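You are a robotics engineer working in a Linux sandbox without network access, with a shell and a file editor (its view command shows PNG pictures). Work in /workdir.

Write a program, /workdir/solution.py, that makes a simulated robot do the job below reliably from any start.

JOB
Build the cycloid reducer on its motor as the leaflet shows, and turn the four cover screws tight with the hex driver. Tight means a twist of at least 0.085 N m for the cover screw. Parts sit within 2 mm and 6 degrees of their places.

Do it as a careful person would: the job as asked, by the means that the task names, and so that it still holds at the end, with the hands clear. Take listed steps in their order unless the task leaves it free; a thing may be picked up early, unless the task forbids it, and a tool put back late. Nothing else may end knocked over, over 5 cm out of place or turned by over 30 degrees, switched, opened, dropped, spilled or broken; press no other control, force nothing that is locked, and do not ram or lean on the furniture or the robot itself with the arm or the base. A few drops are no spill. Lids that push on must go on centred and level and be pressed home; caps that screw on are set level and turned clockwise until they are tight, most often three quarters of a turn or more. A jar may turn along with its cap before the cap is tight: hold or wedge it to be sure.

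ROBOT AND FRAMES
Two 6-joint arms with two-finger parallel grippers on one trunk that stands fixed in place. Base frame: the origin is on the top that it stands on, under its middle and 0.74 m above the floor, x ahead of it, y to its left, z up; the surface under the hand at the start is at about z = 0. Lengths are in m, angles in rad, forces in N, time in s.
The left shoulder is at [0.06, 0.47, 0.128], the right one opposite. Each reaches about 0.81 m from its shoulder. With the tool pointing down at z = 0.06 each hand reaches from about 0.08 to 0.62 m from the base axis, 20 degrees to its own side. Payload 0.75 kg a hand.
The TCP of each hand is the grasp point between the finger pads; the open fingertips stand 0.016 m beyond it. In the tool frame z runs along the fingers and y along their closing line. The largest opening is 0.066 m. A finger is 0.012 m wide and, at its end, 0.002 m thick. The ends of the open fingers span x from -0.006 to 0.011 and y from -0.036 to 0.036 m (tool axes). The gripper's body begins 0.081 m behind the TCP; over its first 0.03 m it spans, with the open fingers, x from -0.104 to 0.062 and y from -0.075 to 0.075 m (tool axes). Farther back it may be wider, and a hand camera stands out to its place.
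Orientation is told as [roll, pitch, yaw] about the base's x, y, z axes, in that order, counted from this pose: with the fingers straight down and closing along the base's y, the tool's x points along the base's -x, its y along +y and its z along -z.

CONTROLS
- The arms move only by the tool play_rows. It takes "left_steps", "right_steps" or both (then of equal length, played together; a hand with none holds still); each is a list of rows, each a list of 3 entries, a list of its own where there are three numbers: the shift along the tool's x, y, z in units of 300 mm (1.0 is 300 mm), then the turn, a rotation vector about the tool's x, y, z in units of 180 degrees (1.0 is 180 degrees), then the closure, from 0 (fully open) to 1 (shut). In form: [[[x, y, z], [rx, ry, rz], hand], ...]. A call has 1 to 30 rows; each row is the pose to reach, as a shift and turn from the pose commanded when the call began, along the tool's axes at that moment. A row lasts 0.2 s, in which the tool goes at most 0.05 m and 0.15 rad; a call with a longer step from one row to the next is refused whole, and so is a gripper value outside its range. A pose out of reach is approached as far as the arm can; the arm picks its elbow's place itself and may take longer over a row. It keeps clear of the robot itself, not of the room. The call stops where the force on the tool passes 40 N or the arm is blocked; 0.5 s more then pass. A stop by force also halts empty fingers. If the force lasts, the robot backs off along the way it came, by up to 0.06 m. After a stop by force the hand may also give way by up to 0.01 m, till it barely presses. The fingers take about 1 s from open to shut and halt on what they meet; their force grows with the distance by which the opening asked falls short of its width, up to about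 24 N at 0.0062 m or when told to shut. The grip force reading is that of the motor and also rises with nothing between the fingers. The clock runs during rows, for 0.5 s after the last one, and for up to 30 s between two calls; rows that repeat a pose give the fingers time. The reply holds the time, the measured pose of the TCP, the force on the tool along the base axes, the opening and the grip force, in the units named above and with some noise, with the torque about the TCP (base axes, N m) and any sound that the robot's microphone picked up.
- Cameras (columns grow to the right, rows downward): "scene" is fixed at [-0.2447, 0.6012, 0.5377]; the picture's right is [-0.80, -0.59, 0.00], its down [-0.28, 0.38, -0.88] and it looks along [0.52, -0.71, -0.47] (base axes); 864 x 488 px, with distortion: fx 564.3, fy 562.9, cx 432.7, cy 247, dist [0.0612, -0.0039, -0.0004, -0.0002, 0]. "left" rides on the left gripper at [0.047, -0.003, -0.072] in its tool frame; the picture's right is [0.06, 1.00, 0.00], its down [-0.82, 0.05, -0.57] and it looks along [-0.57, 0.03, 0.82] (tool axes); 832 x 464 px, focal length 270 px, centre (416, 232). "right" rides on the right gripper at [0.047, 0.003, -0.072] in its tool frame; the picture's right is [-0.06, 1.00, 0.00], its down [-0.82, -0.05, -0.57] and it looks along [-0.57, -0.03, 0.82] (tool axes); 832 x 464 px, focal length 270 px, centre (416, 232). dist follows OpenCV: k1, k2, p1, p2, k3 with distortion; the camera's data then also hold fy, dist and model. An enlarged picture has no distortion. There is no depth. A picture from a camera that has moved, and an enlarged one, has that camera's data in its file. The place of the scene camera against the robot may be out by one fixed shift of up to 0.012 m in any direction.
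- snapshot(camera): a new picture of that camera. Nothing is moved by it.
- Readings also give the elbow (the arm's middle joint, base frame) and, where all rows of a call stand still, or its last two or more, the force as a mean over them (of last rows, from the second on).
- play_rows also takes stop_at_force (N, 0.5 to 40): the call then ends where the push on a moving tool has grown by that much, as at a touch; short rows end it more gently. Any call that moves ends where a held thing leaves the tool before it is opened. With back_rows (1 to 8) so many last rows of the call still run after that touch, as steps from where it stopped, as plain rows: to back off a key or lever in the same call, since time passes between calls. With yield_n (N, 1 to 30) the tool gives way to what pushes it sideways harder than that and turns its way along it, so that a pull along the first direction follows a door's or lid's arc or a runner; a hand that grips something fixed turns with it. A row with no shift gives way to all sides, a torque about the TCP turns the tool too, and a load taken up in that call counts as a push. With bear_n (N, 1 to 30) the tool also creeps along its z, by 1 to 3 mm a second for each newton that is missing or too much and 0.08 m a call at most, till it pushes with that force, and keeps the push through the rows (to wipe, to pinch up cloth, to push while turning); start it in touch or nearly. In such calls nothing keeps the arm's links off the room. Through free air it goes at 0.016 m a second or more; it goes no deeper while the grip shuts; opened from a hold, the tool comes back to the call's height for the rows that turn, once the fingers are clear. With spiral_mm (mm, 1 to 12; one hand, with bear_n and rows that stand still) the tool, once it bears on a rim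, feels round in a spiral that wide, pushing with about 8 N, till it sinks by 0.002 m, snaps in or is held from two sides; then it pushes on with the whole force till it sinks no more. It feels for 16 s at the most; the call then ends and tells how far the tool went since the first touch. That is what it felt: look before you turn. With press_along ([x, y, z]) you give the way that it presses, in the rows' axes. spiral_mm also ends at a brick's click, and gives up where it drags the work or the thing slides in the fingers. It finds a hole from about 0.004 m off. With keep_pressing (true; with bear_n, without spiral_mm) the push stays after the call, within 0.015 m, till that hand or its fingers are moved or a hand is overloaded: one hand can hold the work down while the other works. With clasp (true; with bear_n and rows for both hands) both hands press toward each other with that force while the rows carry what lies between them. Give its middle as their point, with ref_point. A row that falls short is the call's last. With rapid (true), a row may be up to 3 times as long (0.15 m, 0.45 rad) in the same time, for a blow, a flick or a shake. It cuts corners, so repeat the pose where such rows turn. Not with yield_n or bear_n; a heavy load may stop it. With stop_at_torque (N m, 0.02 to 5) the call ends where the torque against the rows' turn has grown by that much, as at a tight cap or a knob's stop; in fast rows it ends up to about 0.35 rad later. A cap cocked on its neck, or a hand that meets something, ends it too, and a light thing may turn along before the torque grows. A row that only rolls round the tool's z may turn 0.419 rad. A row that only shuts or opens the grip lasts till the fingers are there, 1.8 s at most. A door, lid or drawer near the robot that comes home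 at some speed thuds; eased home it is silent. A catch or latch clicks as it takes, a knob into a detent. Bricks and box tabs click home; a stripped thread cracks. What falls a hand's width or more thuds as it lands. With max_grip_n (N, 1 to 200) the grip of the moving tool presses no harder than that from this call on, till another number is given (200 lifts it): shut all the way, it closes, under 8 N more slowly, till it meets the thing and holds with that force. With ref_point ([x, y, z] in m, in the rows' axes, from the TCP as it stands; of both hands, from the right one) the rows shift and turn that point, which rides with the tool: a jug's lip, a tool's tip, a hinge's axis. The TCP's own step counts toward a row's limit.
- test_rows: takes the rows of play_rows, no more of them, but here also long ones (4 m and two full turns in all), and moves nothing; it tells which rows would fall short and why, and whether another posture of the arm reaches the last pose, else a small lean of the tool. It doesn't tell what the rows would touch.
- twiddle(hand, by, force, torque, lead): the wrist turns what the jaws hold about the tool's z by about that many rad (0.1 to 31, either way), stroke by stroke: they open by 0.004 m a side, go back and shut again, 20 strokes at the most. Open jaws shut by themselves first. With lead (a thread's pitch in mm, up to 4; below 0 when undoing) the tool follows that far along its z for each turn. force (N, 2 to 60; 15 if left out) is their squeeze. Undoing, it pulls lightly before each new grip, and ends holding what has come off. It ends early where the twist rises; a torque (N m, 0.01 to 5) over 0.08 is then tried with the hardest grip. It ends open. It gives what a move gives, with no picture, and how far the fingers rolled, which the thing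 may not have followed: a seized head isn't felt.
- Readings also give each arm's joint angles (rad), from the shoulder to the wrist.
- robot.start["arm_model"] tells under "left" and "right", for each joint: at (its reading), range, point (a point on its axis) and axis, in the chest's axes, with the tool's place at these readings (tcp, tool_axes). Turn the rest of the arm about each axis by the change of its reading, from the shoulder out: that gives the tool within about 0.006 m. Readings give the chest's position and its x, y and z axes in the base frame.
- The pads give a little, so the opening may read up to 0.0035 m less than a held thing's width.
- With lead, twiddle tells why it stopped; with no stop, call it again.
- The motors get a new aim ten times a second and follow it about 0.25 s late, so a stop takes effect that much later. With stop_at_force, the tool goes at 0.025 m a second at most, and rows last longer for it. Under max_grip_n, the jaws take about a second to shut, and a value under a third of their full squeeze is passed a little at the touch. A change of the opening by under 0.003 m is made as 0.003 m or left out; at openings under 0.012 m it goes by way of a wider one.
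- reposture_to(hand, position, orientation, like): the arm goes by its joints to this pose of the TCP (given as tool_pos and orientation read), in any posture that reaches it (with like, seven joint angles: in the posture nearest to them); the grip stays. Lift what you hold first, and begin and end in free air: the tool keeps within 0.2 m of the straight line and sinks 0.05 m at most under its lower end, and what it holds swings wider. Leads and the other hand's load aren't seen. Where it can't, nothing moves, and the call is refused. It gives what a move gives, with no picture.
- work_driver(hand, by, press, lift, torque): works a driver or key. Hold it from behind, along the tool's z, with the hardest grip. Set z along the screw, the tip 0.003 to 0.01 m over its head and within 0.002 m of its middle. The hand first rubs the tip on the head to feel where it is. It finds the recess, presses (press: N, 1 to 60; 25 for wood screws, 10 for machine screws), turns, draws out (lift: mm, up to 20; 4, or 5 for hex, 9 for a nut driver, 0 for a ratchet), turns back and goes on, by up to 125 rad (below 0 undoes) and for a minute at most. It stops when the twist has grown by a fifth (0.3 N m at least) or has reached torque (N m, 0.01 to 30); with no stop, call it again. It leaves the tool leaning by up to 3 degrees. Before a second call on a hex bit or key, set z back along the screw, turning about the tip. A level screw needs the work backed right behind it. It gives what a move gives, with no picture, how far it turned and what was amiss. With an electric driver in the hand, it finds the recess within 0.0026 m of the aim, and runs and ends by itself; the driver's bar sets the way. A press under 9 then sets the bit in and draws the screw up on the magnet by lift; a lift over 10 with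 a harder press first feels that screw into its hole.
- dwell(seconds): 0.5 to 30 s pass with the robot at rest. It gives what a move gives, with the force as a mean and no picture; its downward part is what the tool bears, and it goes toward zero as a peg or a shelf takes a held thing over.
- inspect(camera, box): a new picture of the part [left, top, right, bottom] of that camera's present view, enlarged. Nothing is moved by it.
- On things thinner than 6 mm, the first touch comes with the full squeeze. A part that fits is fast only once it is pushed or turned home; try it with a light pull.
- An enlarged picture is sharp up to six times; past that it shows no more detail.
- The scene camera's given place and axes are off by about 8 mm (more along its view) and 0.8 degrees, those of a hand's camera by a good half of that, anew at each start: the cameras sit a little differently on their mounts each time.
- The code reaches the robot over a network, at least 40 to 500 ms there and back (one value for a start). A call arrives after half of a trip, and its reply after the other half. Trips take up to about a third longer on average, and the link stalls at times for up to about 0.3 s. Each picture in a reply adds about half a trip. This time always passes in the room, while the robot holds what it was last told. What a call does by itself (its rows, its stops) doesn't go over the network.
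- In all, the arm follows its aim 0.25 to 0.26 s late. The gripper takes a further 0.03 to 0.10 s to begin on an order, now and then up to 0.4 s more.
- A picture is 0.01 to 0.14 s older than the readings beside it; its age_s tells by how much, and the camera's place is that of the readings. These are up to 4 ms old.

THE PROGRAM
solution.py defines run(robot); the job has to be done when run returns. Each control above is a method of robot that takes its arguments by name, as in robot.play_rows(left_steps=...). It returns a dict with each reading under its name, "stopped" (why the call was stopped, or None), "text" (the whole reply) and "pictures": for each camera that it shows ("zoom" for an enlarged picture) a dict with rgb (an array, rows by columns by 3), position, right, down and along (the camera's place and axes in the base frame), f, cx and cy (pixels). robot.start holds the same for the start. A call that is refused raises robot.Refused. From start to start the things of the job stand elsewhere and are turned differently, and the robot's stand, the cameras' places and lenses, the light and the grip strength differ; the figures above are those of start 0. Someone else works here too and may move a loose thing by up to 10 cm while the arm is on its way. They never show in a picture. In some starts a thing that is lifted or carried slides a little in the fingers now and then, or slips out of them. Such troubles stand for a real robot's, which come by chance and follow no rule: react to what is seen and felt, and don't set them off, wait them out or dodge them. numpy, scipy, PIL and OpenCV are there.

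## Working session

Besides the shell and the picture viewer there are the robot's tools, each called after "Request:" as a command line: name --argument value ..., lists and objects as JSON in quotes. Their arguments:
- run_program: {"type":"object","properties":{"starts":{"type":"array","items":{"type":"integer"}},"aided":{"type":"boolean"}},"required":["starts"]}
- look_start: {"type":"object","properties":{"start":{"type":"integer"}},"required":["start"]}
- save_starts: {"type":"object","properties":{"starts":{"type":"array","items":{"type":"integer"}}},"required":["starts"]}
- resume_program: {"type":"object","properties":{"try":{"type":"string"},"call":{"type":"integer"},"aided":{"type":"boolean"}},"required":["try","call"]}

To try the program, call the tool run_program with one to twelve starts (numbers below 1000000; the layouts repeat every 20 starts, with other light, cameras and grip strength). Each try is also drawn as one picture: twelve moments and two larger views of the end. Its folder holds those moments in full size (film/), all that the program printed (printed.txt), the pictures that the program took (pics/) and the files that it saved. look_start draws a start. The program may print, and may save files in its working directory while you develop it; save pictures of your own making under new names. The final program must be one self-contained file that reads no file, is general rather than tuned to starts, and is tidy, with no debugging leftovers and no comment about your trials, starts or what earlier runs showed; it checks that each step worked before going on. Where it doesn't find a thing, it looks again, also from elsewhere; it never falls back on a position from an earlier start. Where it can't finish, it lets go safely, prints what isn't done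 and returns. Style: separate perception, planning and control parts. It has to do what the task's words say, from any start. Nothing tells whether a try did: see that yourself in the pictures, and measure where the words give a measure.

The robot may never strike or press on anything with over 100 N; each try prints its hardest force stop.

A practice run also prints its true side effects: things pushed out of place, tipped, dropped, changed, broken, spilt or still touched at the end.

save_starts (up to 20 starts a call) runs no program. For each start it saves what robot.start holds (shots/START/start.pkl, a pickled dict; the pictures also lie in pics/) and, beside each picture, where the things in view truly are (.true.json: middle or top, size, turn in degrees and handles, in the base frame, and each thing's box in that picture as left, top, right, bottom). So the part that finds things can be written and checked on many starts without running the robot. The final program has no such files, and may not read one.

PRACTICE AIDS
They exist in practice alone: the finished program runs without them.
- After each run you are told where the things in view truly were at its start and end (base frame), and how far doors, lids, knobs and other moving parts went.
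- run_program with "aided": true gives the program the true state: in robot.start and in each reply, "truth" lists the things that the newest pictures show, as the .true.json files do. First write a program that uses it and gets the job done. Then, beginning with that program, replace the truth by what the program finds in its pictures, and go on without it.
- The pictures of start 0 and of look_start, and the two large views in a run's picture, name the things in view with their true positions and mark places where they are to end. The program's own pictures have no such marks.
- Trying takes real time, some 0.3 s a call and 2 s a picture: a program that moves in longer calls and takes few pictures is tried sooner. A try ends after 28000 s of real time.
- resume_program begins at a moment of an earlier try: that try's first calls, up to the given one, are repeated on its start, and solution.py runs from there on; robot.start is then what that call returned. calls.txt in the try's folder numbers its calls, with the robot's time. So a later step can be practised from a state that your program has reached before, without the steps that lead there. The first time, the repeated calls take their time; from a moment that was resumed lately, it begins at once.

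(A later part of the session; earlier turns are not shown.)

```bash
cd /workdir && cat src/e2_scene.py src/e3_grasp.py src/e4_drive.py
```

```text
# ======================================================================================
# Planning: what stands where
# ======================================================================================

MOTOR_SLABS = ([slab(-60, -49, 2, (84, 64)), slab(-49, 0, 8, (55, 55)), slab(0, 16, 5), slab(0, 27, 3)]
               + [slab(0, 21, 3, at=at) for at in PINS] + [slab(0, 29, 9, at=at) for at in POSTS])
RACK_SLABS = [slab(0, 16, 0, (80, 12)), slab(0, 4, 0, (91, 12))]
STAND_SLABS = [slab(0, 45, 0, (18, 18)), slab(0, 4, 0, (31, 18))]
LEAFLET_SLABS = [(pose([0.094, 0, 0.121], rot_y(28.5 * DEG)), np.array([0.025, 0.218, 0.154]), 0.0),
                 slab(0, 120, 0, (60, 218), (135, 0))]
UNKNOWN_SLABS = [slab(0, 150, 0, (400, 600), (400, 0)), slab(0, 280, 0, (140, 600), (700, 0))]
ROBOT_SLABS = ([slab(0, 44, 50), slab(0, 102, 36), (pose([-0.093, 0, 0.4], rot_y(-0.3)), np.array([0, 0, 0.33]), 0.02)]
               + [slab(0, high, radius, at=(60, y)) for high, radius in ((24, 110), (104, 86), (155, 54)) for y in (-470, 470)])


STAND_DEPTH = 0.041
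COVER_TOP = 0.0327
TIGHT_HEIGHT = COVER_TOP - 0.016
CAM_SEAT = pose([0.003, 0, 0])


class Seat:
    """A part's place in the motor's frame.  It may first meet something at entry above there,
    and the fingers have to bring it to within slack.  It is looked at from rise above."""

    def __init__(self, kind, placement, entry, slack=0.0025):
        self.kind, self.pose, self.entry, self.slack = kind, placement, entry, slack
        self.rise = entry + (0.024 if kind is SCREW else 0.018)


def placed(slabs, placement):
    return [(placement @ middle, half, radius) for middle, half, radius in slabs]


class Thing:
    """A part or the driver; doubts counts how often it was not found at its pose."""

    def __init__(self, kind, placement, seated=False):
        self.kind, self.pose, self.seated, self.tight, self.doubts = kind, placement, seated, False, 0

    @property
    def middle(self):
        return apply(self.pose, self.kind.middle)

    @property
    def top(self):
        return apply(self.pose, self.kind.height * UP)

    @property
    def on_motor(self):
        return self.middle[2] > PLATE_HEIGHT


class Scene:
    """The fixtures, by name, and the loose and the fitted things."""

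    SLABS = {"motor": MOTOR_SLABS, "rack": RACK_SLABS, "stand": STAND_SLABS, "leaflet": LEAFLET_SLABS,
             "unknown": UNKNOWN_SLABS}

    def __init__(self):
        self.fixtures, self.things, self.tool = {"unknown": pose()}, [], None

    def seated(self, kind):
        return [thing for thing in self.things if thing.kind is kind and thing.seated]

    def loose(self, kind):
        return [thing for thing in self.things if thing.kind is kind and not thing.seated]

    def obstacles(self, without=None, things=True):
        slabs = list(ROBOT_SLABS)
        for name, placement in self.fixtures.items():
            slabs += placed(self.SLABS[name], placement)
        for thing in self.things if things else ():
            if thing is not without:
                slabs += placed(thing.kind.slabs, thing.pose)
        return Obstacles(slabs)

    def next_seat(self, kind):
        count = len(self.seated(kind))
        if kind is ROLLER:
            return Seat(kind, pose([*PINS[count] * MM, 0]), 0.021)
        if kind is CAM:
            return Seat(kind, CAM_SEAT, 0.027)
        if kind is DISC:
            return Seat(kind, CAM_SEAT @ pose(rotation=rot_z(30 * DEG)), 0.021)
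        if kind is FLANGE:
            return Seat(kind, pose(0.0005 * UP, rot_z(30 * DEG)), 0.021)
        if kind is BEARING:
            return Seat(kind, pose(0.022 * UP), 0.029, 0.031)
        if kind is COVER:
            return Seat(kind, pose(0.026 * UP), 0.025, 0.0015)
        return Seat(kind, pose([*POSTS[count] * MM, 0.023]), 0.010)

    def assembly(self):
        """The shape of the motor with what has been fitted to it, screws apart."""
        shape = motor_shape()
        for thing in self.things:
            if thing.seated and thing.kind not in (SCREW, DRIVER):
                shape.add(thing.kind.shape, inverse(self.fixtures["motor"]) @ thing.pose)
        return shape

    def find_fixtures(self, views):
        """Takes the rack, the leaflet and the driver in its stand from views of the bench; True if all were seen."""
        names = ["rack", "leaflet"]
        found = {name: spot(views, name) for name in [*names, "driver"]}
        if not all(found.values()):
            return False
        self.fixtures.pop("unknown", None)
        self.fixtures.update({name: found[name][0][1] for name in names})
        place = found["driver"][0][1][:3, 3]
        self.fixtures["stand"] = pose(place, self.fixtures["rack"][:3, :3])
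        self.tool = Thing(DRIVER, pose(place + 0.004 * UP), seated=True)
        self.things = [self.tool]
        return True

    def find_parts(self, views):
        """Replaces the loose parts by those that the views of the bench show."""
        self.things = [thing for thing in self.things if thing.seated or (thing.on_motor and thing.doubts < 2)]
        cover, fixed = self.obstacles(), self.obstacles(things=False)
        for kind in PARTS:
            missing = kind.count - sum(thing.kind is kind for thing in self.things)
            for _, found in spot(views, kind.name) if missing else ():
                point = found[:3, 3] + 0.007 * UP
                eyes = [view.camera[:3, 3] for view in views if view.shows(view.project(point))[0]]
                if missing and not all(cover.hides(point, eye) for eye in eyes):
                    self.things.append(Thing(kind, kind.resting(fixed.support(point), heading(found[:3, 0]), kind.tilts[0])))
                    missing -= 1


# ======================================================================================
# Planning: views and grasps
# ======================================================================================

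TIP_CORNERS = np.array([[8.6, 0, 17.0], [-1.25, 0, 16.7]]) * MM
FULL_OPENING = 0.066
PLAY = 0.009
HOVER = 0.035

Grasp = collections.namedtuple("Grasp", "hand width cost")
Plan = collections.namedtuple("Plan", "cost arm grasp target", defaults=(math.inf, None, None, None))


class Aim:
    """How far from where it was seen a hole is to be sought, judged by the tries so far.

    reach is how far off the hole's middle a try is still likely to go in.
    """

    STEP = 0.2 * MM
    SHIFTS = np.moveaxis(np.mgrid[-20:21, -20:21, :1][..., 0], 0, 2) * STEP

    def __init__(self, reach):
        self.reach, self.belief = reach, self.near(0 * UP, 0.8 * MM)

    def near(self, shift, width):
        return np.exp(-0.5 * (np.linalg.norm((self.SHIFTS - shift)[..., :2], axis=2) / width) ** 2)

    @property
    def shift(self):
        return self.SHIFTS.reshape(-1, 3)[gaussian_filter(self.belief, (self.reach + 0.2 * MM) / self.STEP).argmax()]

    def learn(self, shift, entered):
        chance = 0.8 * self.near(shift, self.reach)
        belief = self.belief * (chance + 0.01 if entered else 1 - chance)
        self.belief = gaussian_filter(belief / belief.sum(), 0.7)


def vantage(chain, mount, point, rotation, distance, off_axis=14 * DEG):
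    """The joint angles at which the camera sees the point from this distance, clear of the fingers."""
    sight = mount[:3, 3] + distance * np.array([-math.sin(off_axis), 0, math.cos(off_axis)])
    return chain.reach(pose(point - rotation @ sight, rotation))


def survey_postures(chain, aside):
    """Postures from which one arm's camera covers its half of the bench, moved outward by aside."""
    postures = []
    for x, y, yaw, pitch in ((0.16, 0.22, 0, 0.42), (0.22, 0.22, 0, 0.2), (0.3, 0.22, 0, 0.05), (0.37, 0.22, 0, -0.12),
                             (0.42, 0.22, 0, -0.3), (0.27, 0.16, -1.1, -0.15)):
        options = (chain.reach(pose([x, (y + aside) * chain.outward, 0.32], hand_rotation(yaw * chain.outward, pitch - less)))
                   for less in (0, 0.08, 0.16, 0.24, 0.32))
        postures += [angles for angles in options if strain(chain, angles) < math.inf][:1]
    return postures


def choose_vantage(obstacles, arm, point, distance, pitches, setbacks):
    """An easy posture from which the arm has a free view of the point, or None."""
    options = []
    for rank, pitch in enumerate(pitches):
        for yaw in YAWS:
            angles = vantage(arm.chain, arm.mount, point, hand_rotation(yaw, pitch), distance)
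            if strain(arm.chain, angles) < math.inf:
                cost = strain(arm.chain, angles) + setback_cost(setbacks, arm, arm.chain.true_hand(angles))
                options.append((cost + 0.1 * rank + 0.1 * abs(angles[5]), angles))
    for _, angles in sorted(options, key=lambda option: option[0]):
        eye = apply(arm.chain.true_hand(angles), arm.mount[:3, 3])
        if obstacles.arm_gap(arm.chain, angles, FULL_OPENING) > 0.02 and not obstacles.hides(point, eye):
            return angles
    return None


def tips_below_pad(rotation):
    return ((PAD - TIP_CORNERS) @ rotation.T)[:, 2].max()


def upright_grasp(kind, yaw, pitch):
    """The hand in the frame of a standing part."""
    rotation = hand_rotation(yaw, pitch)
    return pose((kind.floor + tips_below_pad(rotation)) * UP - rotation @ PAD, rotation)


def grasps(kind, placement, rough):
    """The ways to take a part that rests in this pose.  Rough ones do for moving it but not for fitting it."""
    axis = placement[:3, 2]
    if axis[2] > 0.6:
        in_view = {FLANGE: [-24, -30, -36, -46], SCREW: [0, -12, -24, 46, 52]}
        pitches = np.array(in_view[kind] if kind in in_view and not rough else [0, -12, 12, -24, 24, -36, 36, -46]) * DEG
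        yaws = [yaw for yaw in YAWS if abs(placement[2, :3] @ level(yaw + math.pi / 2)) < 0.12]
        return [Grasp(upright_grasp(kind, yaw, pitch), kind.width, 0.8 * abs(pitch)) for pitch in pitches for yaw in yaws]
    floor = apply(placement, kind.points)[:, 2].min()
    ways = [(180, -40, 0.0), (180, -32, 0.4), (180, -46, 0.3), (0, 32, 1.2)]
    if kind is SCREW:
        ways = [(180, -32, 0.0), (180, -26, 0.3), (180, -38, 0.5)]
    if rough:
        ways += [(yaw + flip, pitch, 0.5 * abs(pitch) * DEG + cost) for yaw, cost in ((0, 0), (90, 0.7), (25, 1), (-25, 1))
                 for flip in (0, 180) for pitch in (0, -15, 15, -30, 30, -42)]
    found = []
    for yaw, pitch, cost in ways:
        rotation, lengthwise = hand_rotation(heading(axis) + yaw * DEG, pitch * DEG), yaw % 180 == 90
        centre = apply(placement, kind.middle if lengthwise else kind.hold * UP)
        pad = np.array([*centre[:2], max(centre[2], floor + 0.3 * MM + tips_below_pad(rotation))])
        pad -= (pad[2] - centre[2]) * math.tan(pitch * DEG) * level(heading(axis) + yaw * DEG)
        width = kind.height if lengthwise else kind.width
        found.append(Grasp(inverse(placement) @ pose(pad - rotation @ PAD, rotation), width, cost))
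    return sorted(found, key=lambda grasp: grasp.cost)


def approach_cost(obstacles, chain, hand, opening, rise):
    """How awkward it is to come straight down to this pose from rise above it; inf where it can't be done."""
    cost, postures = 0.0, []
    for lift in (rise, 0, rise / 2):
        postures.append(chain.reach(shifted(hand, lift * UP)))
        cost = max(cost, strain(chain, postures[-1]))
        if cost == math.inf or np.abs(postures[0] - postures[-1]).max() > 0.8:
            return math.inf
    depth = -hand_spheres(round(opening, 3))[:, 2]
    wanted, spare = np.interp(depth, (-0.017, 0.0, 0.08), (0.001, 0.003, 0.007)), math.inf
    for lift in (0.0012, 0.012, rise):
        spare = min(spare, (obstacles.hand_gaps(shifted(hand, lift * UP), opening) / wanted).min())
        if spare < 0.3:
            return math.inf
    if obstacles.arm_gap(chain, postures[0], opening) < 0.001:
        return math.inf
    return cost + 1.5 * max(0.0, 1.5 - spare) ** 2 + 0.1 * abs(postures[1][3])


class Planner:
    """Chooses arm, grasp and target for moving one thing.  setbacks are (arm, hand pose) that went wrong."""

    def __init__(self, scene, arms, thing, setbacks):
        self.scene, self.arms, self.thing, self.kind, self.setbacks = scene, arms, thing, thing.kind, setbacks
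        self.obstacles, self.known = scene.obstacles(thing), {}

    def cost(self, arm, hand, width, rise):
        key = arm.side, width, rise, (hand.round(4) + 0.0).tobytes()
            self.known[key] = approach_cost(self.obstacles, arm.chain, hand, width + PLAY, rise)
            if self.known[key] < math.inf:
                self.known[key] += setback_cost(self.setbacks, arm, hand)

    def best_target(self, arm, grasp, targets, rise, start, bound=math.inf):
        """targets are (extra cost, pose), the cheapest first; start is the posture that the arm comes from."""
        best = Plan(bound)
        for extra, target in targets:
            if extra >= best.cost:
                break
            cost = extra + self.cost(arm, target @ grasp.hand, grasp.width, rise)
            if cost < best.cost:
                cost += 0.05 * norm(arm.chain.reach(target @ grasp.hand) - start)
                best = min(best, Plan(cost, arm, grasp, target), key=lambda plan: plan.cost)
        return best

    def transfer(self, placement, targets, rise, rough=False, bound=math.inf):
        """The cheapest way from this pose to one of the targets in one grasp; no arm if none is under the bound."""
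        best = Plan(bound)
        for grasp in grasps(self.kind, placement, rough):
            if grasp.cost + targets[0][0] >= best.cost:
                break
            for arm in self.arms:
                hand = placement @ grasp.hand
                cost = grasp.cost + self.cost(arm, hand, grasp.width, HOVER)
                if cost < best.cost:
                    plan = self.best_target(arm, grasp, targets, rise, arm.chain.reach(hand), best.cost - cost)
                    best = plan._replace(cost=plan.cost + cost) if plan.arm else best
        return best

    def free_places(self):
        """Places on the bench with room all round, the roomiest first."""
        grid = np.array([(x, y, 0) for x in np.arange(0.1, 0.5, 0.01) for y in np.arange(-0.4, 0.41, 0.01)])
        room = np.minimum(*(self.obstacles.distances(grid + (0, 0, z)).min(0) + z / 2 for z in (0.002, 0.05)))
        merit = np.minimum(room - self.kind.size, 0.06) - 0.05 * np.linalg.norm(grid - (0.25, 0, 0), axis=1)
        places = []
        while len(places) < 14 and merit.max() > 0.004:
            places.append(grid[merit.argmax()])
            merit[np.linalg.norm(grid - places[-1], axis=1) < 0.07] = -1
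        return places

    def resting_poses(self):
        """Poses on the free places that differ from the present one by a turn about the vertical alone."""
        tilt = min(self.kind.tilts, key=lambda tilt: abs(math.cos(tilt) - self.thing.pose[2, 2]))
        own = Rotation.from_matrix(self.thing.pose[:3, :3]).as_euler("ZYZ")[2] if tilt else 0.0
        return [self.kind.resting(place, yaw, tilt) @ pose(rotation=rot_z(own))
                for place in self.free_places() for yaw in YAWS[::2]]

    def relay(self, targets, rise, bound):
        """The cheapest way to a place on the bench from where the thing can go on to one of the targets."""
        stops = [(self.transfer(stop, targets, rise, bound=bound).cost, stop) for stop in self.resting_poses()]
        stops = sorted((stop for stop in stops if stop[0] < bound), key=lambda stop: stop[0])
        return self.transfer(self.thing.pose, stops, HOVER, True, bound) if stops else Plan()

    def targets(self, seat):
        return [(0.0, seat @ turn) for turn in self.kind.turns()]

    def direct(self, seat, rise):
        return self.transfer(self.thing.pose, self.targets(seat), rise)

    def plan(self, seat, rise):
        """A plan, and whether it ends at the seat."""
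        direct = self.direct(seat, rise)
        relay = self.relay(self.targets(seat), rise, min(direct.cost, 12) - 1) if direct.cost > 1.8 else Plan()
        return (relay, False) if relay.arm else (direct, True)

    def put_away(self, arm):
        """Where on the bench this arm can leave the thing that it holds."""
        grasp = Grasp(inverse(arm.held), arm.opening, 0.0)
        return self.best_target(arm, grasp, [(0.0, stop) for stop in self.resting_poses()], HOVER, arm.angles)

    def press(self, targets, opening):
        """How to bring the open fingertips level with its top, on either side; targets are (extra cost, its pose)."""
        plans = []
        for pitch in np.array([0, -10, -20]) * DEG:
            rotation = hand_rotation(0, pitch)
            hand = pose(self.kind.height * UP - rotation @ TIP_CORNERS.mean(0), rotation)
            for arm in self.arms:
                costs = [(extra + approach_cost(self.obstacles, arm.chain, target @ hand, opening, 0.06), target)
                         for extra, target in targets]
                cost, target = min(costs, key=lambda pair: pair[0])
                cost += 3 * abs(pitch) + norm(arm.chain.shoulder - target[:3, 3])
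                cost += setback_cost(self.setbacks, arm, target @ hand)
                plans.append(Plan(cost, arm, Grasp(hand, opening, 0.0), target) if cost < math.inf else Plan())
        return min(plans, key=lambda plan: plan.cost)


def setback_cost(setbacks, arm, hand):
    return sum(2.5 * math.exp(-norm(difference(hand, other) / np.repeat((0.06, 0.6), 3)) ** 2)
               for culprit, other in setbacks if culprit is arm)


# ======================================================================================
# Planning: the driver's grasp and its strokes
# ======================================================================================

SIXTH = 60 * DEG


def driver_grasp(yaw, lean):
    """The hand in the driver's frame, on two flats of the handle, with the camera on the lower side."""
    rotation = hand_rotation(yaw, -lean)
    return pose(DRIVER.hold * UP - rotation @ HANDLE_PAD, rotation)


def straightened(held, straight, share):
    """The driver's pose in the hand, swung part of the way back to a former direction about the fingers' hold."""
    return turned(held, HANDLE_PAD, share * rot_vector(turn_onto(held[:3, 2], straight[:3, 2])))


def stroke_span(obstacles, chain, held, head):
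    """The least and the greatest yaw of the widest stroke that the arm can make on this screw head, or None."""
    yaws = np.arange(120) * 6 * DEG
    postures = []
    for yaw in yaws[:60]:
        low, high = (chain.reach(pose(head + lift * UP, rot_z(yaw)) @ inverse(held)) for lift in (-0.004, 0.012))
        easy = max(strain(chain, low), strain(chain, high)) < 1.5
        postures.append(low if easy and obstacles.arm_gap(chain, low, DRIVER.width) > 0.012 else None)
    best, first = (0.0, 0.0), 0
    for k, (before, here) in enumerate(zip(postures * 2, (postures * 2)[1:]), 1):
        if before is None or here is None or np.abs(here - before).max() > 0.3:
            first = k
        best = max(best, (yaws[first], yaws[k]), key=lambda span: span[1] - span[0])
    sixths = min(int((best[1] - best[0] - 14 * DEG) // SIXTH), 4)
    return tuple(sum(best) / 2 + way * (sixths * SIXTH + 5 * DEG) / 2 for way in (-1, 1)) if sixths > 0 else None


def plan_driver(obstacles, arms, placement, heads, setbacks):
    """The arm and grasp that serve the first of these screw heads, and the others as well as may be."""
    best = Plan()
    for arm in arms:
        for lean in np.array([15, 24, 30, 35, 39]) * DEG:
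            hands = [driver_grasp(k * SIXTH, lean) for k in range(6)]
            costs = [approach_cost(obstacles, arm.chain, placement @ hand, DRIVER.width + PLAY, 0.07)
                     + setback_cost(setbacks, arm, placement @ hand) for hand in hands]
            if min(costs) < math.inf:
                hand = hands[np.argmin(costs)]
                strokes = [stroke_span(obstacles, arm.chain, inverse(hand), head) for head in heads]
                cost = min(costs) + sum(2 * (1 + lean) / (span[1] - span[0]) if span else 4 for span in strokes)
                if strokes[0] and cost < best.cost:
                    best = Plan(cost, arm, Grasp(hand, DRIVER.width, 0.0))
    return best
```

```bash
cd /workdir && cat src/d_chain.py src/d_chain2.py src/e1_plan.py src/c3_fit.py
```

```text
# ======================================================================================
# Planning: the arm's chain of joints
# ======================================================================================


class Chain:
    """Base, shoulder, elbow, forearm roll, wrist pitch and spin, signed as they are read."""

    UPPER, FORE, HAND, BEND = 0.30585, 0.30, 0.1997, 0.196
    LOW = np.array([-3.054, -1.815, 0.035, -3.054, -1.833, -3.054])
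    HIGH = np.array([3.054, 1.222, 3.107, 3.054, 2.199, 3.054])
    GIVE = np.array([0, 10.9, 10.5, 40.6, 14.9, 0]) * 1e-3
    FRICTION = np.array([2.4, 3.3, 6.7, 3.1, 3.4, 2.7]) * 1e-3
    LOAD_FRICTION = np.array([0, 0.56, 0.07, 0.2, 0.2, 0])

    def __init__(self, side):
        self.outward = 1 if side == "left" else -1
        self.shoulder = np.array([0.06, 0.47 * self.outward, 0.128])
        self.signs = np.array([-self.outward, 1, 1, -self.outward, 1, -self.outward])
        self.swivel, self.offsets, self.tip = 0.0, np.zeros(6), np.zeros(6)

    def frames(self, angles):
        """The hand's pose, and a point on each joint's axis with the direction of that axis."""
        q = np.asarray(angles) * self.signs
        base = rot_z(q[0])
        fore = base @ rot_y(q[1] + q[2])
        rolled = fore @ rot_z(q[3])
        hand = rolled @ rot_y(q[4]) @ rot_z(q[5])
        elbow = self.shoulder + self.UPPER * (base @ rot_y(q[1] + self.BEND))[:, 2]
        wrist = elbow + self.FORE * fore[:, 2]
        points = np.array([self.shoulder, self.shoulder, elbow, wrist, wrist, wrist])
        axes = np.array([UP, base[:, 1], base[:, 1], fore[:, 2], rolled[:, 1], hand[:, 2]]) * self.signs[:, None]
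        return pose(wrist + self.HAND * hand[:, 2], hand), points, axes

    def hand(self, angles):
        return self.frames(angles)[0]

    def command(self, angles, senses=0.0, press=0.0, point=(0, 0, 0)):
        """The pose to command so that the soft joints come to these angles, moving in these senses (-1 to 1),
        while this point of the hand presses straight down with a force (N)."""
        hand, points, axes = self.frames(angles)
        levers = hand[:3, 3] - points + 1.89 * (points[3] - points) - press / 2.3 * (apply(hand, point) - points)
        levers[:2] += 1.82 * (points[2] - points[:2])
        sag = self.GIVE * np.cross(axes, levers)[:, 2]
        return self.hand(angles + sag + senses * (self.FRICTION + self.LOAD_FRICTION * np.abs(sag)))

    def angles(self, hand):
        """The joint angles for a pose of the hand, elbow up; None beyond the arm's length."""
        wrist = hand[:3, 3] - self.HAND * hand[:3, 2] - self.shoulder
        bend = (wrist @ wrist - self.UPPER ** 2 - self.FORE ** 2) / (2 * self.UPPER * self.FORE)
        if abs(bend) >= 1:
            return None
        bend, base = math.acos(bend), heading(wrist)
        lean = math.atan2(math.hypot(*wrist[:2]), wrist[2])
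        lean -= math.atan2(self.FORE * math.sin(bend), self.UPPER + self.FORE * math.cos(bend))
        rest = (rot_z(base) @ rot_y(lean + bend)).T @ hand[:3, :3]
        return self.signs * [base, lean - self.BEND, bend + self.BEND, math.atan2(rest[1, 2], rest[0, 2]),
                             math.acos(min(1.0, rest[2, 2])), math.atan2(rest[2, 1], -rest[2, 0])]

    def true_frames(self, angles):
        """The frames as they really are at these readings: the arm is off by a swivel about the trunk,
        by an offset in each joint and by a twist at the fingertips."""
        hand, points, axes = self.frames(angles + self.offsets)
        swivel = rot_z(self.swivel)
        return pose(rotation=swivel) @ hand @ twist_pose(self.tip), points @ swivel.T, axes @ swivel.T

    def true_hand(self, angles):
        return self.true_frames(angles)[0]

    def reach(self, hand):
        """The readings at which the fingers really have this pose; None where they can't."""
        angles = self.angles(pose(rotation=rot_z(-self.swivel)) @ hand @ inverse(twist_pose(self.tip)))
        return None if angles is None else angles - self.offsets


class Calibration:
    """Finds both arms' errors, and the motor's place, from the views that they had of it."""

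    ARM_SPREAD = np.r_[np.array([1.5, 1.0, 1.0, 1.0, 3.0, 3.0, 3.0]) * DEG, [0.7 * MM] * 3, [0.25 * DEG] * 3]
    VIEW_SPREAD = np.r_[[0.25 * MM] * 3, [0.1 * DEG] * 3]

    def __init__(self, chains):
        self.chains, self.sightings, self.motor = chains, [], None

    def count(self, chain):
        return sum(sighting[0] is chain for sighting in self.sightings)

    def add(self, chain, angles, fit):
        """Takes in a fit of the motor that was made with the arm at these angles."""
        if self.motor is None:
            self.motor = pose([*fit.pose[:2, 3], PLATE_HEIGHT], rot_z(heading(fit.pose[:3, 0])))
        spread = np.linalg.inv(fit.information + np.eye(6)) + np.diag(self.VIEW_SPREAD ** 2)
        self.sightings.append((chain, angles, inverse(chain.true_hand(angles)) @ fit.pose, np.linalg.inv(spread)))
        for width in (1e4, 100, 30, 12):
            self.refine(width)

    def refine(self, width):
        """One step of least squares, in which views that miss by much more than width count for little."""
        stiffness = np.r_[np.tile(self.ARM_SPREAD ** -2.0, 2), 1, 1, 1]
        values = np.concatenate([np.r_[c.swivel, c.offsets, c.tip] for c in self.chains] + [np.zeros(3)])
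        matrix, pull = np.diag(stiffness), stiffness * values
        turn = self.motor[:3, :3]
        for chain, angles, in_hand, information in self.sightings:
            hand, points, axes = chain.true_frames(angles)
            seen = hand @ in_hand
            miss = pose_twist(inverse(self.motor) @ seen)
            points, axes = np.vstack([0 * UP, points, [hand[:3, 3]] * 3]), np.vstack([UP, axes, hand[:3, :3].T])
            turns = np.hstack([np.cross(axes, seen[:3, 3] - points) @ turn, axes @ turn])
            shifts = np.hstack([hand[:3, :3].T @ turn, np.zeros((3, 3))])
            rows, first = np.zeros((29, 6)), 13 * self.chains.index(chain)
            rows[first:first + 13] = np.vstack([turns[:7], shifts, turns[7:]])
            rows[26:] = -np.eye(6)[[0, 1, 5]]
            weighted = rows @ information / (1 + miss @ information @ miss / width)
            matrix += weighted @ rows.T
            pull += weighted @ miss
        values -= np.linalg.solve(matrix, pull)
        for chain, errors in zip(self.chains, values[:26].reshape(2, 13)):
            chain.swivel, chain.offsets, chain.tip = errors[0], errors[1:7], errors[7:]
        self.motor = self.motor @ pose([*values[26:28], 0], rot_z(values[28]))


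# ======================================================================================
# Planning: keeping clear of things
# ======================================================================================


@functools.lru_cache(64)
def hand_spheres(opening):
    """Spheres (x, y, z, radius; hand frame) that fill the gripper at this opening."""
    spheres = []
    for z in (17, 13, 8, 2, -5, -13, -22, -32, -43, -55, -68):
        back, front, inner, outer = (np.interp(-z, (-17, 8, 50, 81), edge) for edge in (
            (-1.5, -10.5, -25, -25), (8.6, 13.4, 22, 25), (0, 2.5, 5, 5), (1.8, 12.9, 32, 30)))
        spheres += [(x, side * (opening / 2 / MM + y), z, 0 if z > -10 else 3)
                    for x in np.linspace(back, front, 3) for y in (inner, outer) for side in (-1, 1)]
    spheres += [(x, y, -98, 22) for x in (-4, 24) for y in (-60, -30, 0, 30, 60)]
    spheres += [(47, 0, -92, 17), (-80, 0, -125, 35), (-42, 0, -112, 22), (0, 0, -140, 38), (0, 0, -200, 45)]
    return np.array(spheres) * MM


class Obstacles:
    """The bench top and a set of slabs."""

    def __init__(self, slabs):
        self.middles = np.array([middle for middle, _, _ in slabs])
        self.halves = np.array([half for _, half, _ in slabs])
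        self.radii = np.array([radius for _, _, radius in slabs])

    def distances(self, points, chosen=slice(None)):
        """From each chosen slab (rows) to each point (columns)."""
        middles = self.middles[chosen]
        beyond = np.abs((points - middles[:, None, :3, 3]) @ middles[:, :3, :3]) - self.halves[chosen, None]
        x, y, up = np.moveaxis(beyond, 2, 0)
        out = np.hypot(np.maximum(x, 0), np.maximum(y, 0)) + np.minimum(np.maximum(x, y), 0) - self.radii[chosen, None]
        return np.hypot(np.maximum(out, 0), np.maximum(up, 0)) + np.minimum(np.maximum(out, up), 0)

    def gaps(self, points, radii=0.0, bench=True):
        """How much room each of these spheres has, counted up to 0.05 m."""
        middle = points.mean(0)
        near = self.distances(middle[None])[:, 0] < (np.linalg.norm(points - middle, axis=1) + radii).max() + 0.05
        room = self.distances(points, near).min(0, initial=1.0)
        return np.minimum((np.minimum(room, points[:, 2]) if bench else room) - radii, 0.05)

    def hides(self, point, eye):
        return self.distances(point + np.linspace(0, 1, 60)[:, None] ** 2 * (eye - point)).min() < 0

    def above(self, point):
        """The first place over this point that is clear of the slabs."""
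        line = point + np.arange(1, 60)[:, None] * MM * UP
        return line[np.argmax(self.distances(line).min(0) > 0.5 * MM)]

    def support(self, place):
        """The top of the low block that lies under this place, or else the bench."""
        tops = self.middles[:, 2, 3] + self.halves[:, 2]
        under = [top for k, top in enumerate(tops) if top < 0.07 and self.halves[k, 0] > 0
                 and self.distances(np.array([[*place[:2], top - MM]]), [k])[0, 0] < 0]
        return np.array([*place[:2], max(under, default=0.0)])

    def hand_gaps(self, hand, opening):
        spheres = hand_spheres(round(opening, 3))
        return self.gaps(apply(hand, spheres[:, :3]), spheres[:, 3])

    def arm_gap(self, chain, angles, opening, load=None):
        """The least room of the arm, its hand and the points (hand frame) of what that holds."""
        hand, joints, _ = chain.true_frames(angles)
        forearm = joints[2] + np.linspace(0, 0.85, 6)[:, None] * (joints[3] - joints[2])
        gap = min(self.hand_gaps(hand, opening).min(), self.gaps(forearm, 0.04).min())
        return gap if load is None else min(gap, self.gaps(apply(hand, load)).min())


def strain(chain, angles):
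    """0 for an easy posture, growing toward the joints' ends and the singular postures; inf beyond."""
    if angles is None:
        return math.inf
    room = np.r_[angles - chain.LOW, chain.HIGH - angles, angles[4] - 0.15, [angles[2] - chain.BEND - 0.22] * 2]
    return math.inf if room.min() < 0.08 else float(np.sum(np.maximum(1 - room / 0.5, 0) ** 2))


def row_steps(chain, start, goal, shift=0.04, turn=0.12):
    """The joint angles on the straight way from start to goal, at most this shift and turn apart."""
    hands = [chain.hand(start + share * (goal - start)) for share in np.linspace(0, 1, 7)]
    steps = [difference(a, b) for a, b in zip(hands, hands[1:])]
    count = max(1, math.ceil(6 * max(max(norm(step[:3]) / shift, norm(step[3:]) / turn) for step in steps)))
    return [start + (k + 1) / count * (goal - start) for k in range(count)]


def raised(chain, angles, lift):
    """The posture with the hand lifted, and drawn in toward the shoulder as far as that takes."""
    hand = shifted(chain.hand(angles), lift * UP)
    inward = unit((chain.shoulder - hand[:3, 3]) * (1, 1, 0))
    for pull in np.arange(0, 0.2, 0.01):
        higher = chain.angles(shifted(hand, pull * inward))
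        if strain(chain, higher) < math.inf and np.abs(higher - angles).max() < 1.5:
            return higher
    return angles


def plan_route(obstacles, chain, start, goal, opening, load=None):
    """Corners (joint angles) of a clear way from start to goal, or None."""
    ends = [(chain.hand(end)[:3, 3], obstacles.arm_gap(chain, end, opening, load)) for end in (start, goal)]

    @functools.cache
    def shortfall(a, b):
        worst = 0.0
        for angles in row_steps(chain, np.array(a), np.array(b), 0.012, 0.07):
            place = chain.hand(angles)[:3, 3]
            wanted = min([0.022] + [0.8 * gap - 0.001 + 0.25 * norm(place - end) for end, gap in ends])
            worst = max(worst, wanted - obstacles.arm_gap(chain, angles, opening, load))
            if worst > 0.015:
                break
        return worst

    def length(corners):
        return sum(norm((np.array(b) - a) * (3, 3, 2, 0.7, 1, 0.5)) for a, b in zip(corners, corners[1:]))

    lifts = (0, 0.03, 0.07, 0.12, 0.18)
    firsts, lasts = ({tuple(raised(chain, end, lift) if lift else end) for lift in lifts} for end in (start, goal))
    middles = [[]] + [[tuple(np.r_[base, -0.35, 1.6, 0, 1.6, (start[5] + goal[5]) / 2])]
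                      for base in (start[0], goal[0], (start[0] + goal[0]) / 2, 0.5)]
    routes = sorted(([tuple(start), first, *middle, last, tuple(goal)]
                     for first in firsts for last in lasts for middle in middles), key=length)
    for allowed in (0.0, 0.007, 0.014):
        for corners in routes:
            legs = [(a, b) for a, b in zip(corners, corners[1:]) if a != b]
            if all(shortfall(a, b) <= allowed for a, b in legs):
                return [np.array(b) for _, b in legs]
    return None


# ======================================================================================
# Perception: the exact pose of one thing in a close view
# ======================================================================================


def spans(width, step):
    """Values about zero, at most step apart, that cover this width."""
    return np.linspace(-width / 2, width / 2, 1 + 2 * math.ceil(width / 2 / step))


def fit_fingers(view, hand, opening):
    view.blocked[:] = 0
    guesses = [shifted(hand, depth * unit(hand[:3, 3] - view.camera[:3, 3])) for depth in spans(0.024, 0.004)]
    return locate(view, finger_shape(opening), guesses, 0.02, [0.006] * 3 + [0.009] * 3, 0.7 * MM, 4)


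def fit_motor(view, shape, guess, reach, sweep):
    """The bare motor.  Only its pins tell its quarter turns apart, so each quarter of the sweep gets its own fit."""
    sight, fits = unit(guess[:3, 3] - view.camera[:3, 3]), []
    for turns in np.array_split(spans(sweep, 0.06), math.ceil(sweep / 1.6)):
        guesses = [shifted(guess, depth * sight) @ pose(rotation=rot_z(turn))
                   for turn in turns for depth in spans(0.8 * reach, 0.01)]
        fits.append(locate(view, shape, guesses, reach, [0.02] * 3 + [0.1] * 3, 1.5 * MM + reach / 80, 5))
    return max(fits, key=lambda fit: fit.share)


def fit_resting(view, kind, placement, reach, sweep=0.0):
    """A thing that rests near this pose, turned by up to half the sweep about the vertical."""
    middle = apply(placement, kind.middle)
    turns = sweep > 0 or (kind is not FLANGE and (kind.period > 0 or abs(placement[2, 2]) < 0.9))
    guesses = [turned(placement, middle, turn * UP) for turn in spans(sweep, 8 * DEG)]
    spread = [0.005, 0.005, 0.002, 0.005, 0.005, 0.1 if turns else 0.001]
    return locate(view, kind.shape_at(placement), guesses, reach, spread, kind.grain, frame=pose(middle))


def fit_fallen(view, kind, placement, reach):
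    """A thing that rests near this place in any of the ways that it can, or is caught over its seat."""
    if kind in (SCREW, BEARING) and placement[2, 3] > PLATE_HEIGHT and placement[2, 2] > 0.6:
        return fit_resting(view, kind, placement, reach)
    place, fits = np.array([*apply(placement, kind.middle)[:2], apply(placement, kind.points)[:, 2].min()]), []
    for tilt in kind.tilts:
        sweep = 2 * math.pi if 0.1 < tilt < 3.0 else kind.period
        fits.append(fit_resting(view, kind, kind.resting(place, heading(placement[:3, 0]), tilt), reach, sweep))
        if fits[-1].share > 0.75:
            break
    return max(fits, key=lambda fit: fit.share)


def pin_contrast(view, flange):
    """How much the hue changes across the outlines of the pins of a flange in this pose."""
    points, pixels, normals = visible_edges(view, FLANGE.shape, flange)
    inner, outer = view.sample(pixels + np.array([[[-1.5]], [[1.5]]]) * normals, 1.0)
    step = (outer - inner)[points[:, 2] < 0.016]
    return np.linalg.norm(step - 0.75 * step.mean(1, keepdims=True), axis=1).sum() / (len(step) + 5)


def tip_contrast(view, screw):
    """How clearly (0 to 1) the tip of a screw in this pose stands out."""
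    points, pixels, normals = visible_edges(view, held_screw_shape(), screw)
    tip = points[:, 2] < 0.7 * MM
    if not tip.any():
        return 0.0
    inner, outer = view.sample(pixels[tip] + np.array([[[-2]], [[2]]]) * normals[tip], 1.0)
    return np.minimum(np.linalg.norm(outer - inner, axis=1) / 40, 1).sum() / (tip.sum() + 3)


def fit_held_screw(view, hand, held, play):
    """Its head alone hardly shows how a screw leans, so the fit with the clearest tip is taken."""
    view.blocked[:], pads = 0, hand @ pose(PAD)
    spread = [0.002, 0.0007, 0.002, 0.025, 0.06, 0.025]
    fits = [locate(view, held_screw_shape(), [turned(hand @ held, pads[:3, 3], turn * hand[:3, 1])], 0.003 * play, spread,
                   0.3 * MM, 2, pads) for turn in spans(0.4 * play, 0.05)]
    swings = [angle_between(fit.pose[:3, 2], (hand @ held)[:3, 2]) / (0.2 * play) for fit in fits]
    merits = [fit.share * tip_contrast(view, fit.pose) * math.exp(-swing ** 2) for fit, swing in zip(fits, swings)]
    return fits[np.argmax(merits)]


def fit_held(view, kind, hand, held, play=1.0):
    """A thing between the fingers: it can slide along them and turn about their closing line."""
    if kind is SCREW:
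        return fit_held_screw(view, hand, held, play)
    pads = hand @ pose(HANDLE_PAD if kind is DRIVER else PAD)
    guesses = [shifted(turned(hand @ held, pads[:3, 3], turn * hand[:3, 1]), depth * hand[:3, 2])
               for turn in spans(0.3 * (play - 1), 0.08) for depth in spans(0.008 * (play - 1), 0.004)]
    spread = [0.002, 0.0007, 0.002, 0.025, 0.06, 0.025]
    if kind is DRIVER:
        guesses = [guess @ pose(rotation=rot_z(turn)) for guess in guesses for turn in spans(0.6 * (play - 1), 0.15)]
        spread = np.array([0.001, 0.0005, 0.001, 0.025, 0.04, 0.025]) * play
    fit = locate(view, kind.shape, guesses, 0.003 * play, spread, kind.grain, frame=pads)
    if kind is FLANGE:
        fit.pose = max((fit.pose @ pose(rotation=rot_z(turn)) for turn in spans(24 * DEG, 0.4 * DEG)),
                       key=lambda placement: pin_contrast(view, placement))
    return fit


def fit_assembly(view, shape, motor):
    return locate(view, shape, [motor], 0.003, [0.002, 0.002, 0.002, 0.01, 0.01, 0.01], keep=2)


def fit_seated(view, kind, seat, heights, play=0.0004):
    """A thing that is on its seat's axis, within play, but perhaps not down."""
    shape = kind.shape_at(seat)
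    spread, frame = [play, play, 0.003, 0.02, 0.02, 0.08 if kind.period else 0.001], shifted(seat, kind.middle)
    return max((fit_edges([view], shape, shifted(seat, height * UP), spread, (1.4, 1.0, 0.7, 0.5, 0.35, 0.3), frame)
                for height in heights), key=lambda fit: fit.share)


def fit_placed(view, kind, seat, highest):
    """A part that was let go over its seat.  A screw or the bearing may have caught there at a slant."""
    heights = np.arange(0, highest + 0.005, 0.002)
    fit = fit_seated(view, kind, seat, heights[:-1])
    if fit.share > 0.7 or kind not in (SCREW, BEARING):
        return fit
    leans, reach = ((0.08, 0.17, 0.26, 0.35), 0.001) if kind is SCREW else (np.arange(0.1, 0.9, 0.15), 0.005)
    guesses = [turned(shifted(seat, height * UP), apply(seat, height * UP), lean * level(way))
               for height in (heights[-6:] if kind is SCREW else heights[-11::2]) for lean in leans for way in np.arange(12) * 30 * DEG]
    askew = locate(view, kind.shape_at(seat), guesses, reach, [reach, reach, 0.002, 0.06, 0.06, 0.001], kind.grain, 8)
    return askew if askew.share > fit.share + 0.1 else fit


def fit_hole(view, mouth, reach):
    """The mouth of a hole in the cover or in the driver's stand, which is within reach of this point."""
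    return locate(view, Shape(0.3, 0.5).ring(3.35, 0), [pose(mouth)], reach, [0.003, 0.003, 0.0002] + [0.002] * 3,
                  0.3 * MM, level=True)


def cam_twist(view, seat):
    """By how much the cam is turned from this pose, going by where its red ends at the flat of its bore."""
    across, along = np.meshgrid(np.arange(-8.8, -5.6, 0.02) * MM, np.linspace(-2.8, 2.8, 15) * MM)
    colours = view.sample(view.project(apply(seat, np.dstack([across, along, np.full(along.shape, CAM.height)]))))
    fall = gaussian_filter1d(colours[..., 0] - colours[..., 1], 4, order=1)
    return -math.atan(theilslopes(across[0, fall.argmin(1)], along[:, 0])[0])


def fit_socket(view, screw):
    """How the socket is turned in a screw that has this pose."""
    spread, frame = [0.0001] * 3 + [0.002, 0.002, 0.1], screw @ pose(SCREW.height * UP)
    return max((fit_edges([view], socket_shape(), screw @ pose(rotation=rot_z(turn)), spread, (0.3, 0.2, 0.15, 0.12), frame)
                for turn in np.arange(8) * 7.5 * DEG), key=lambda fit: fit.share)
```

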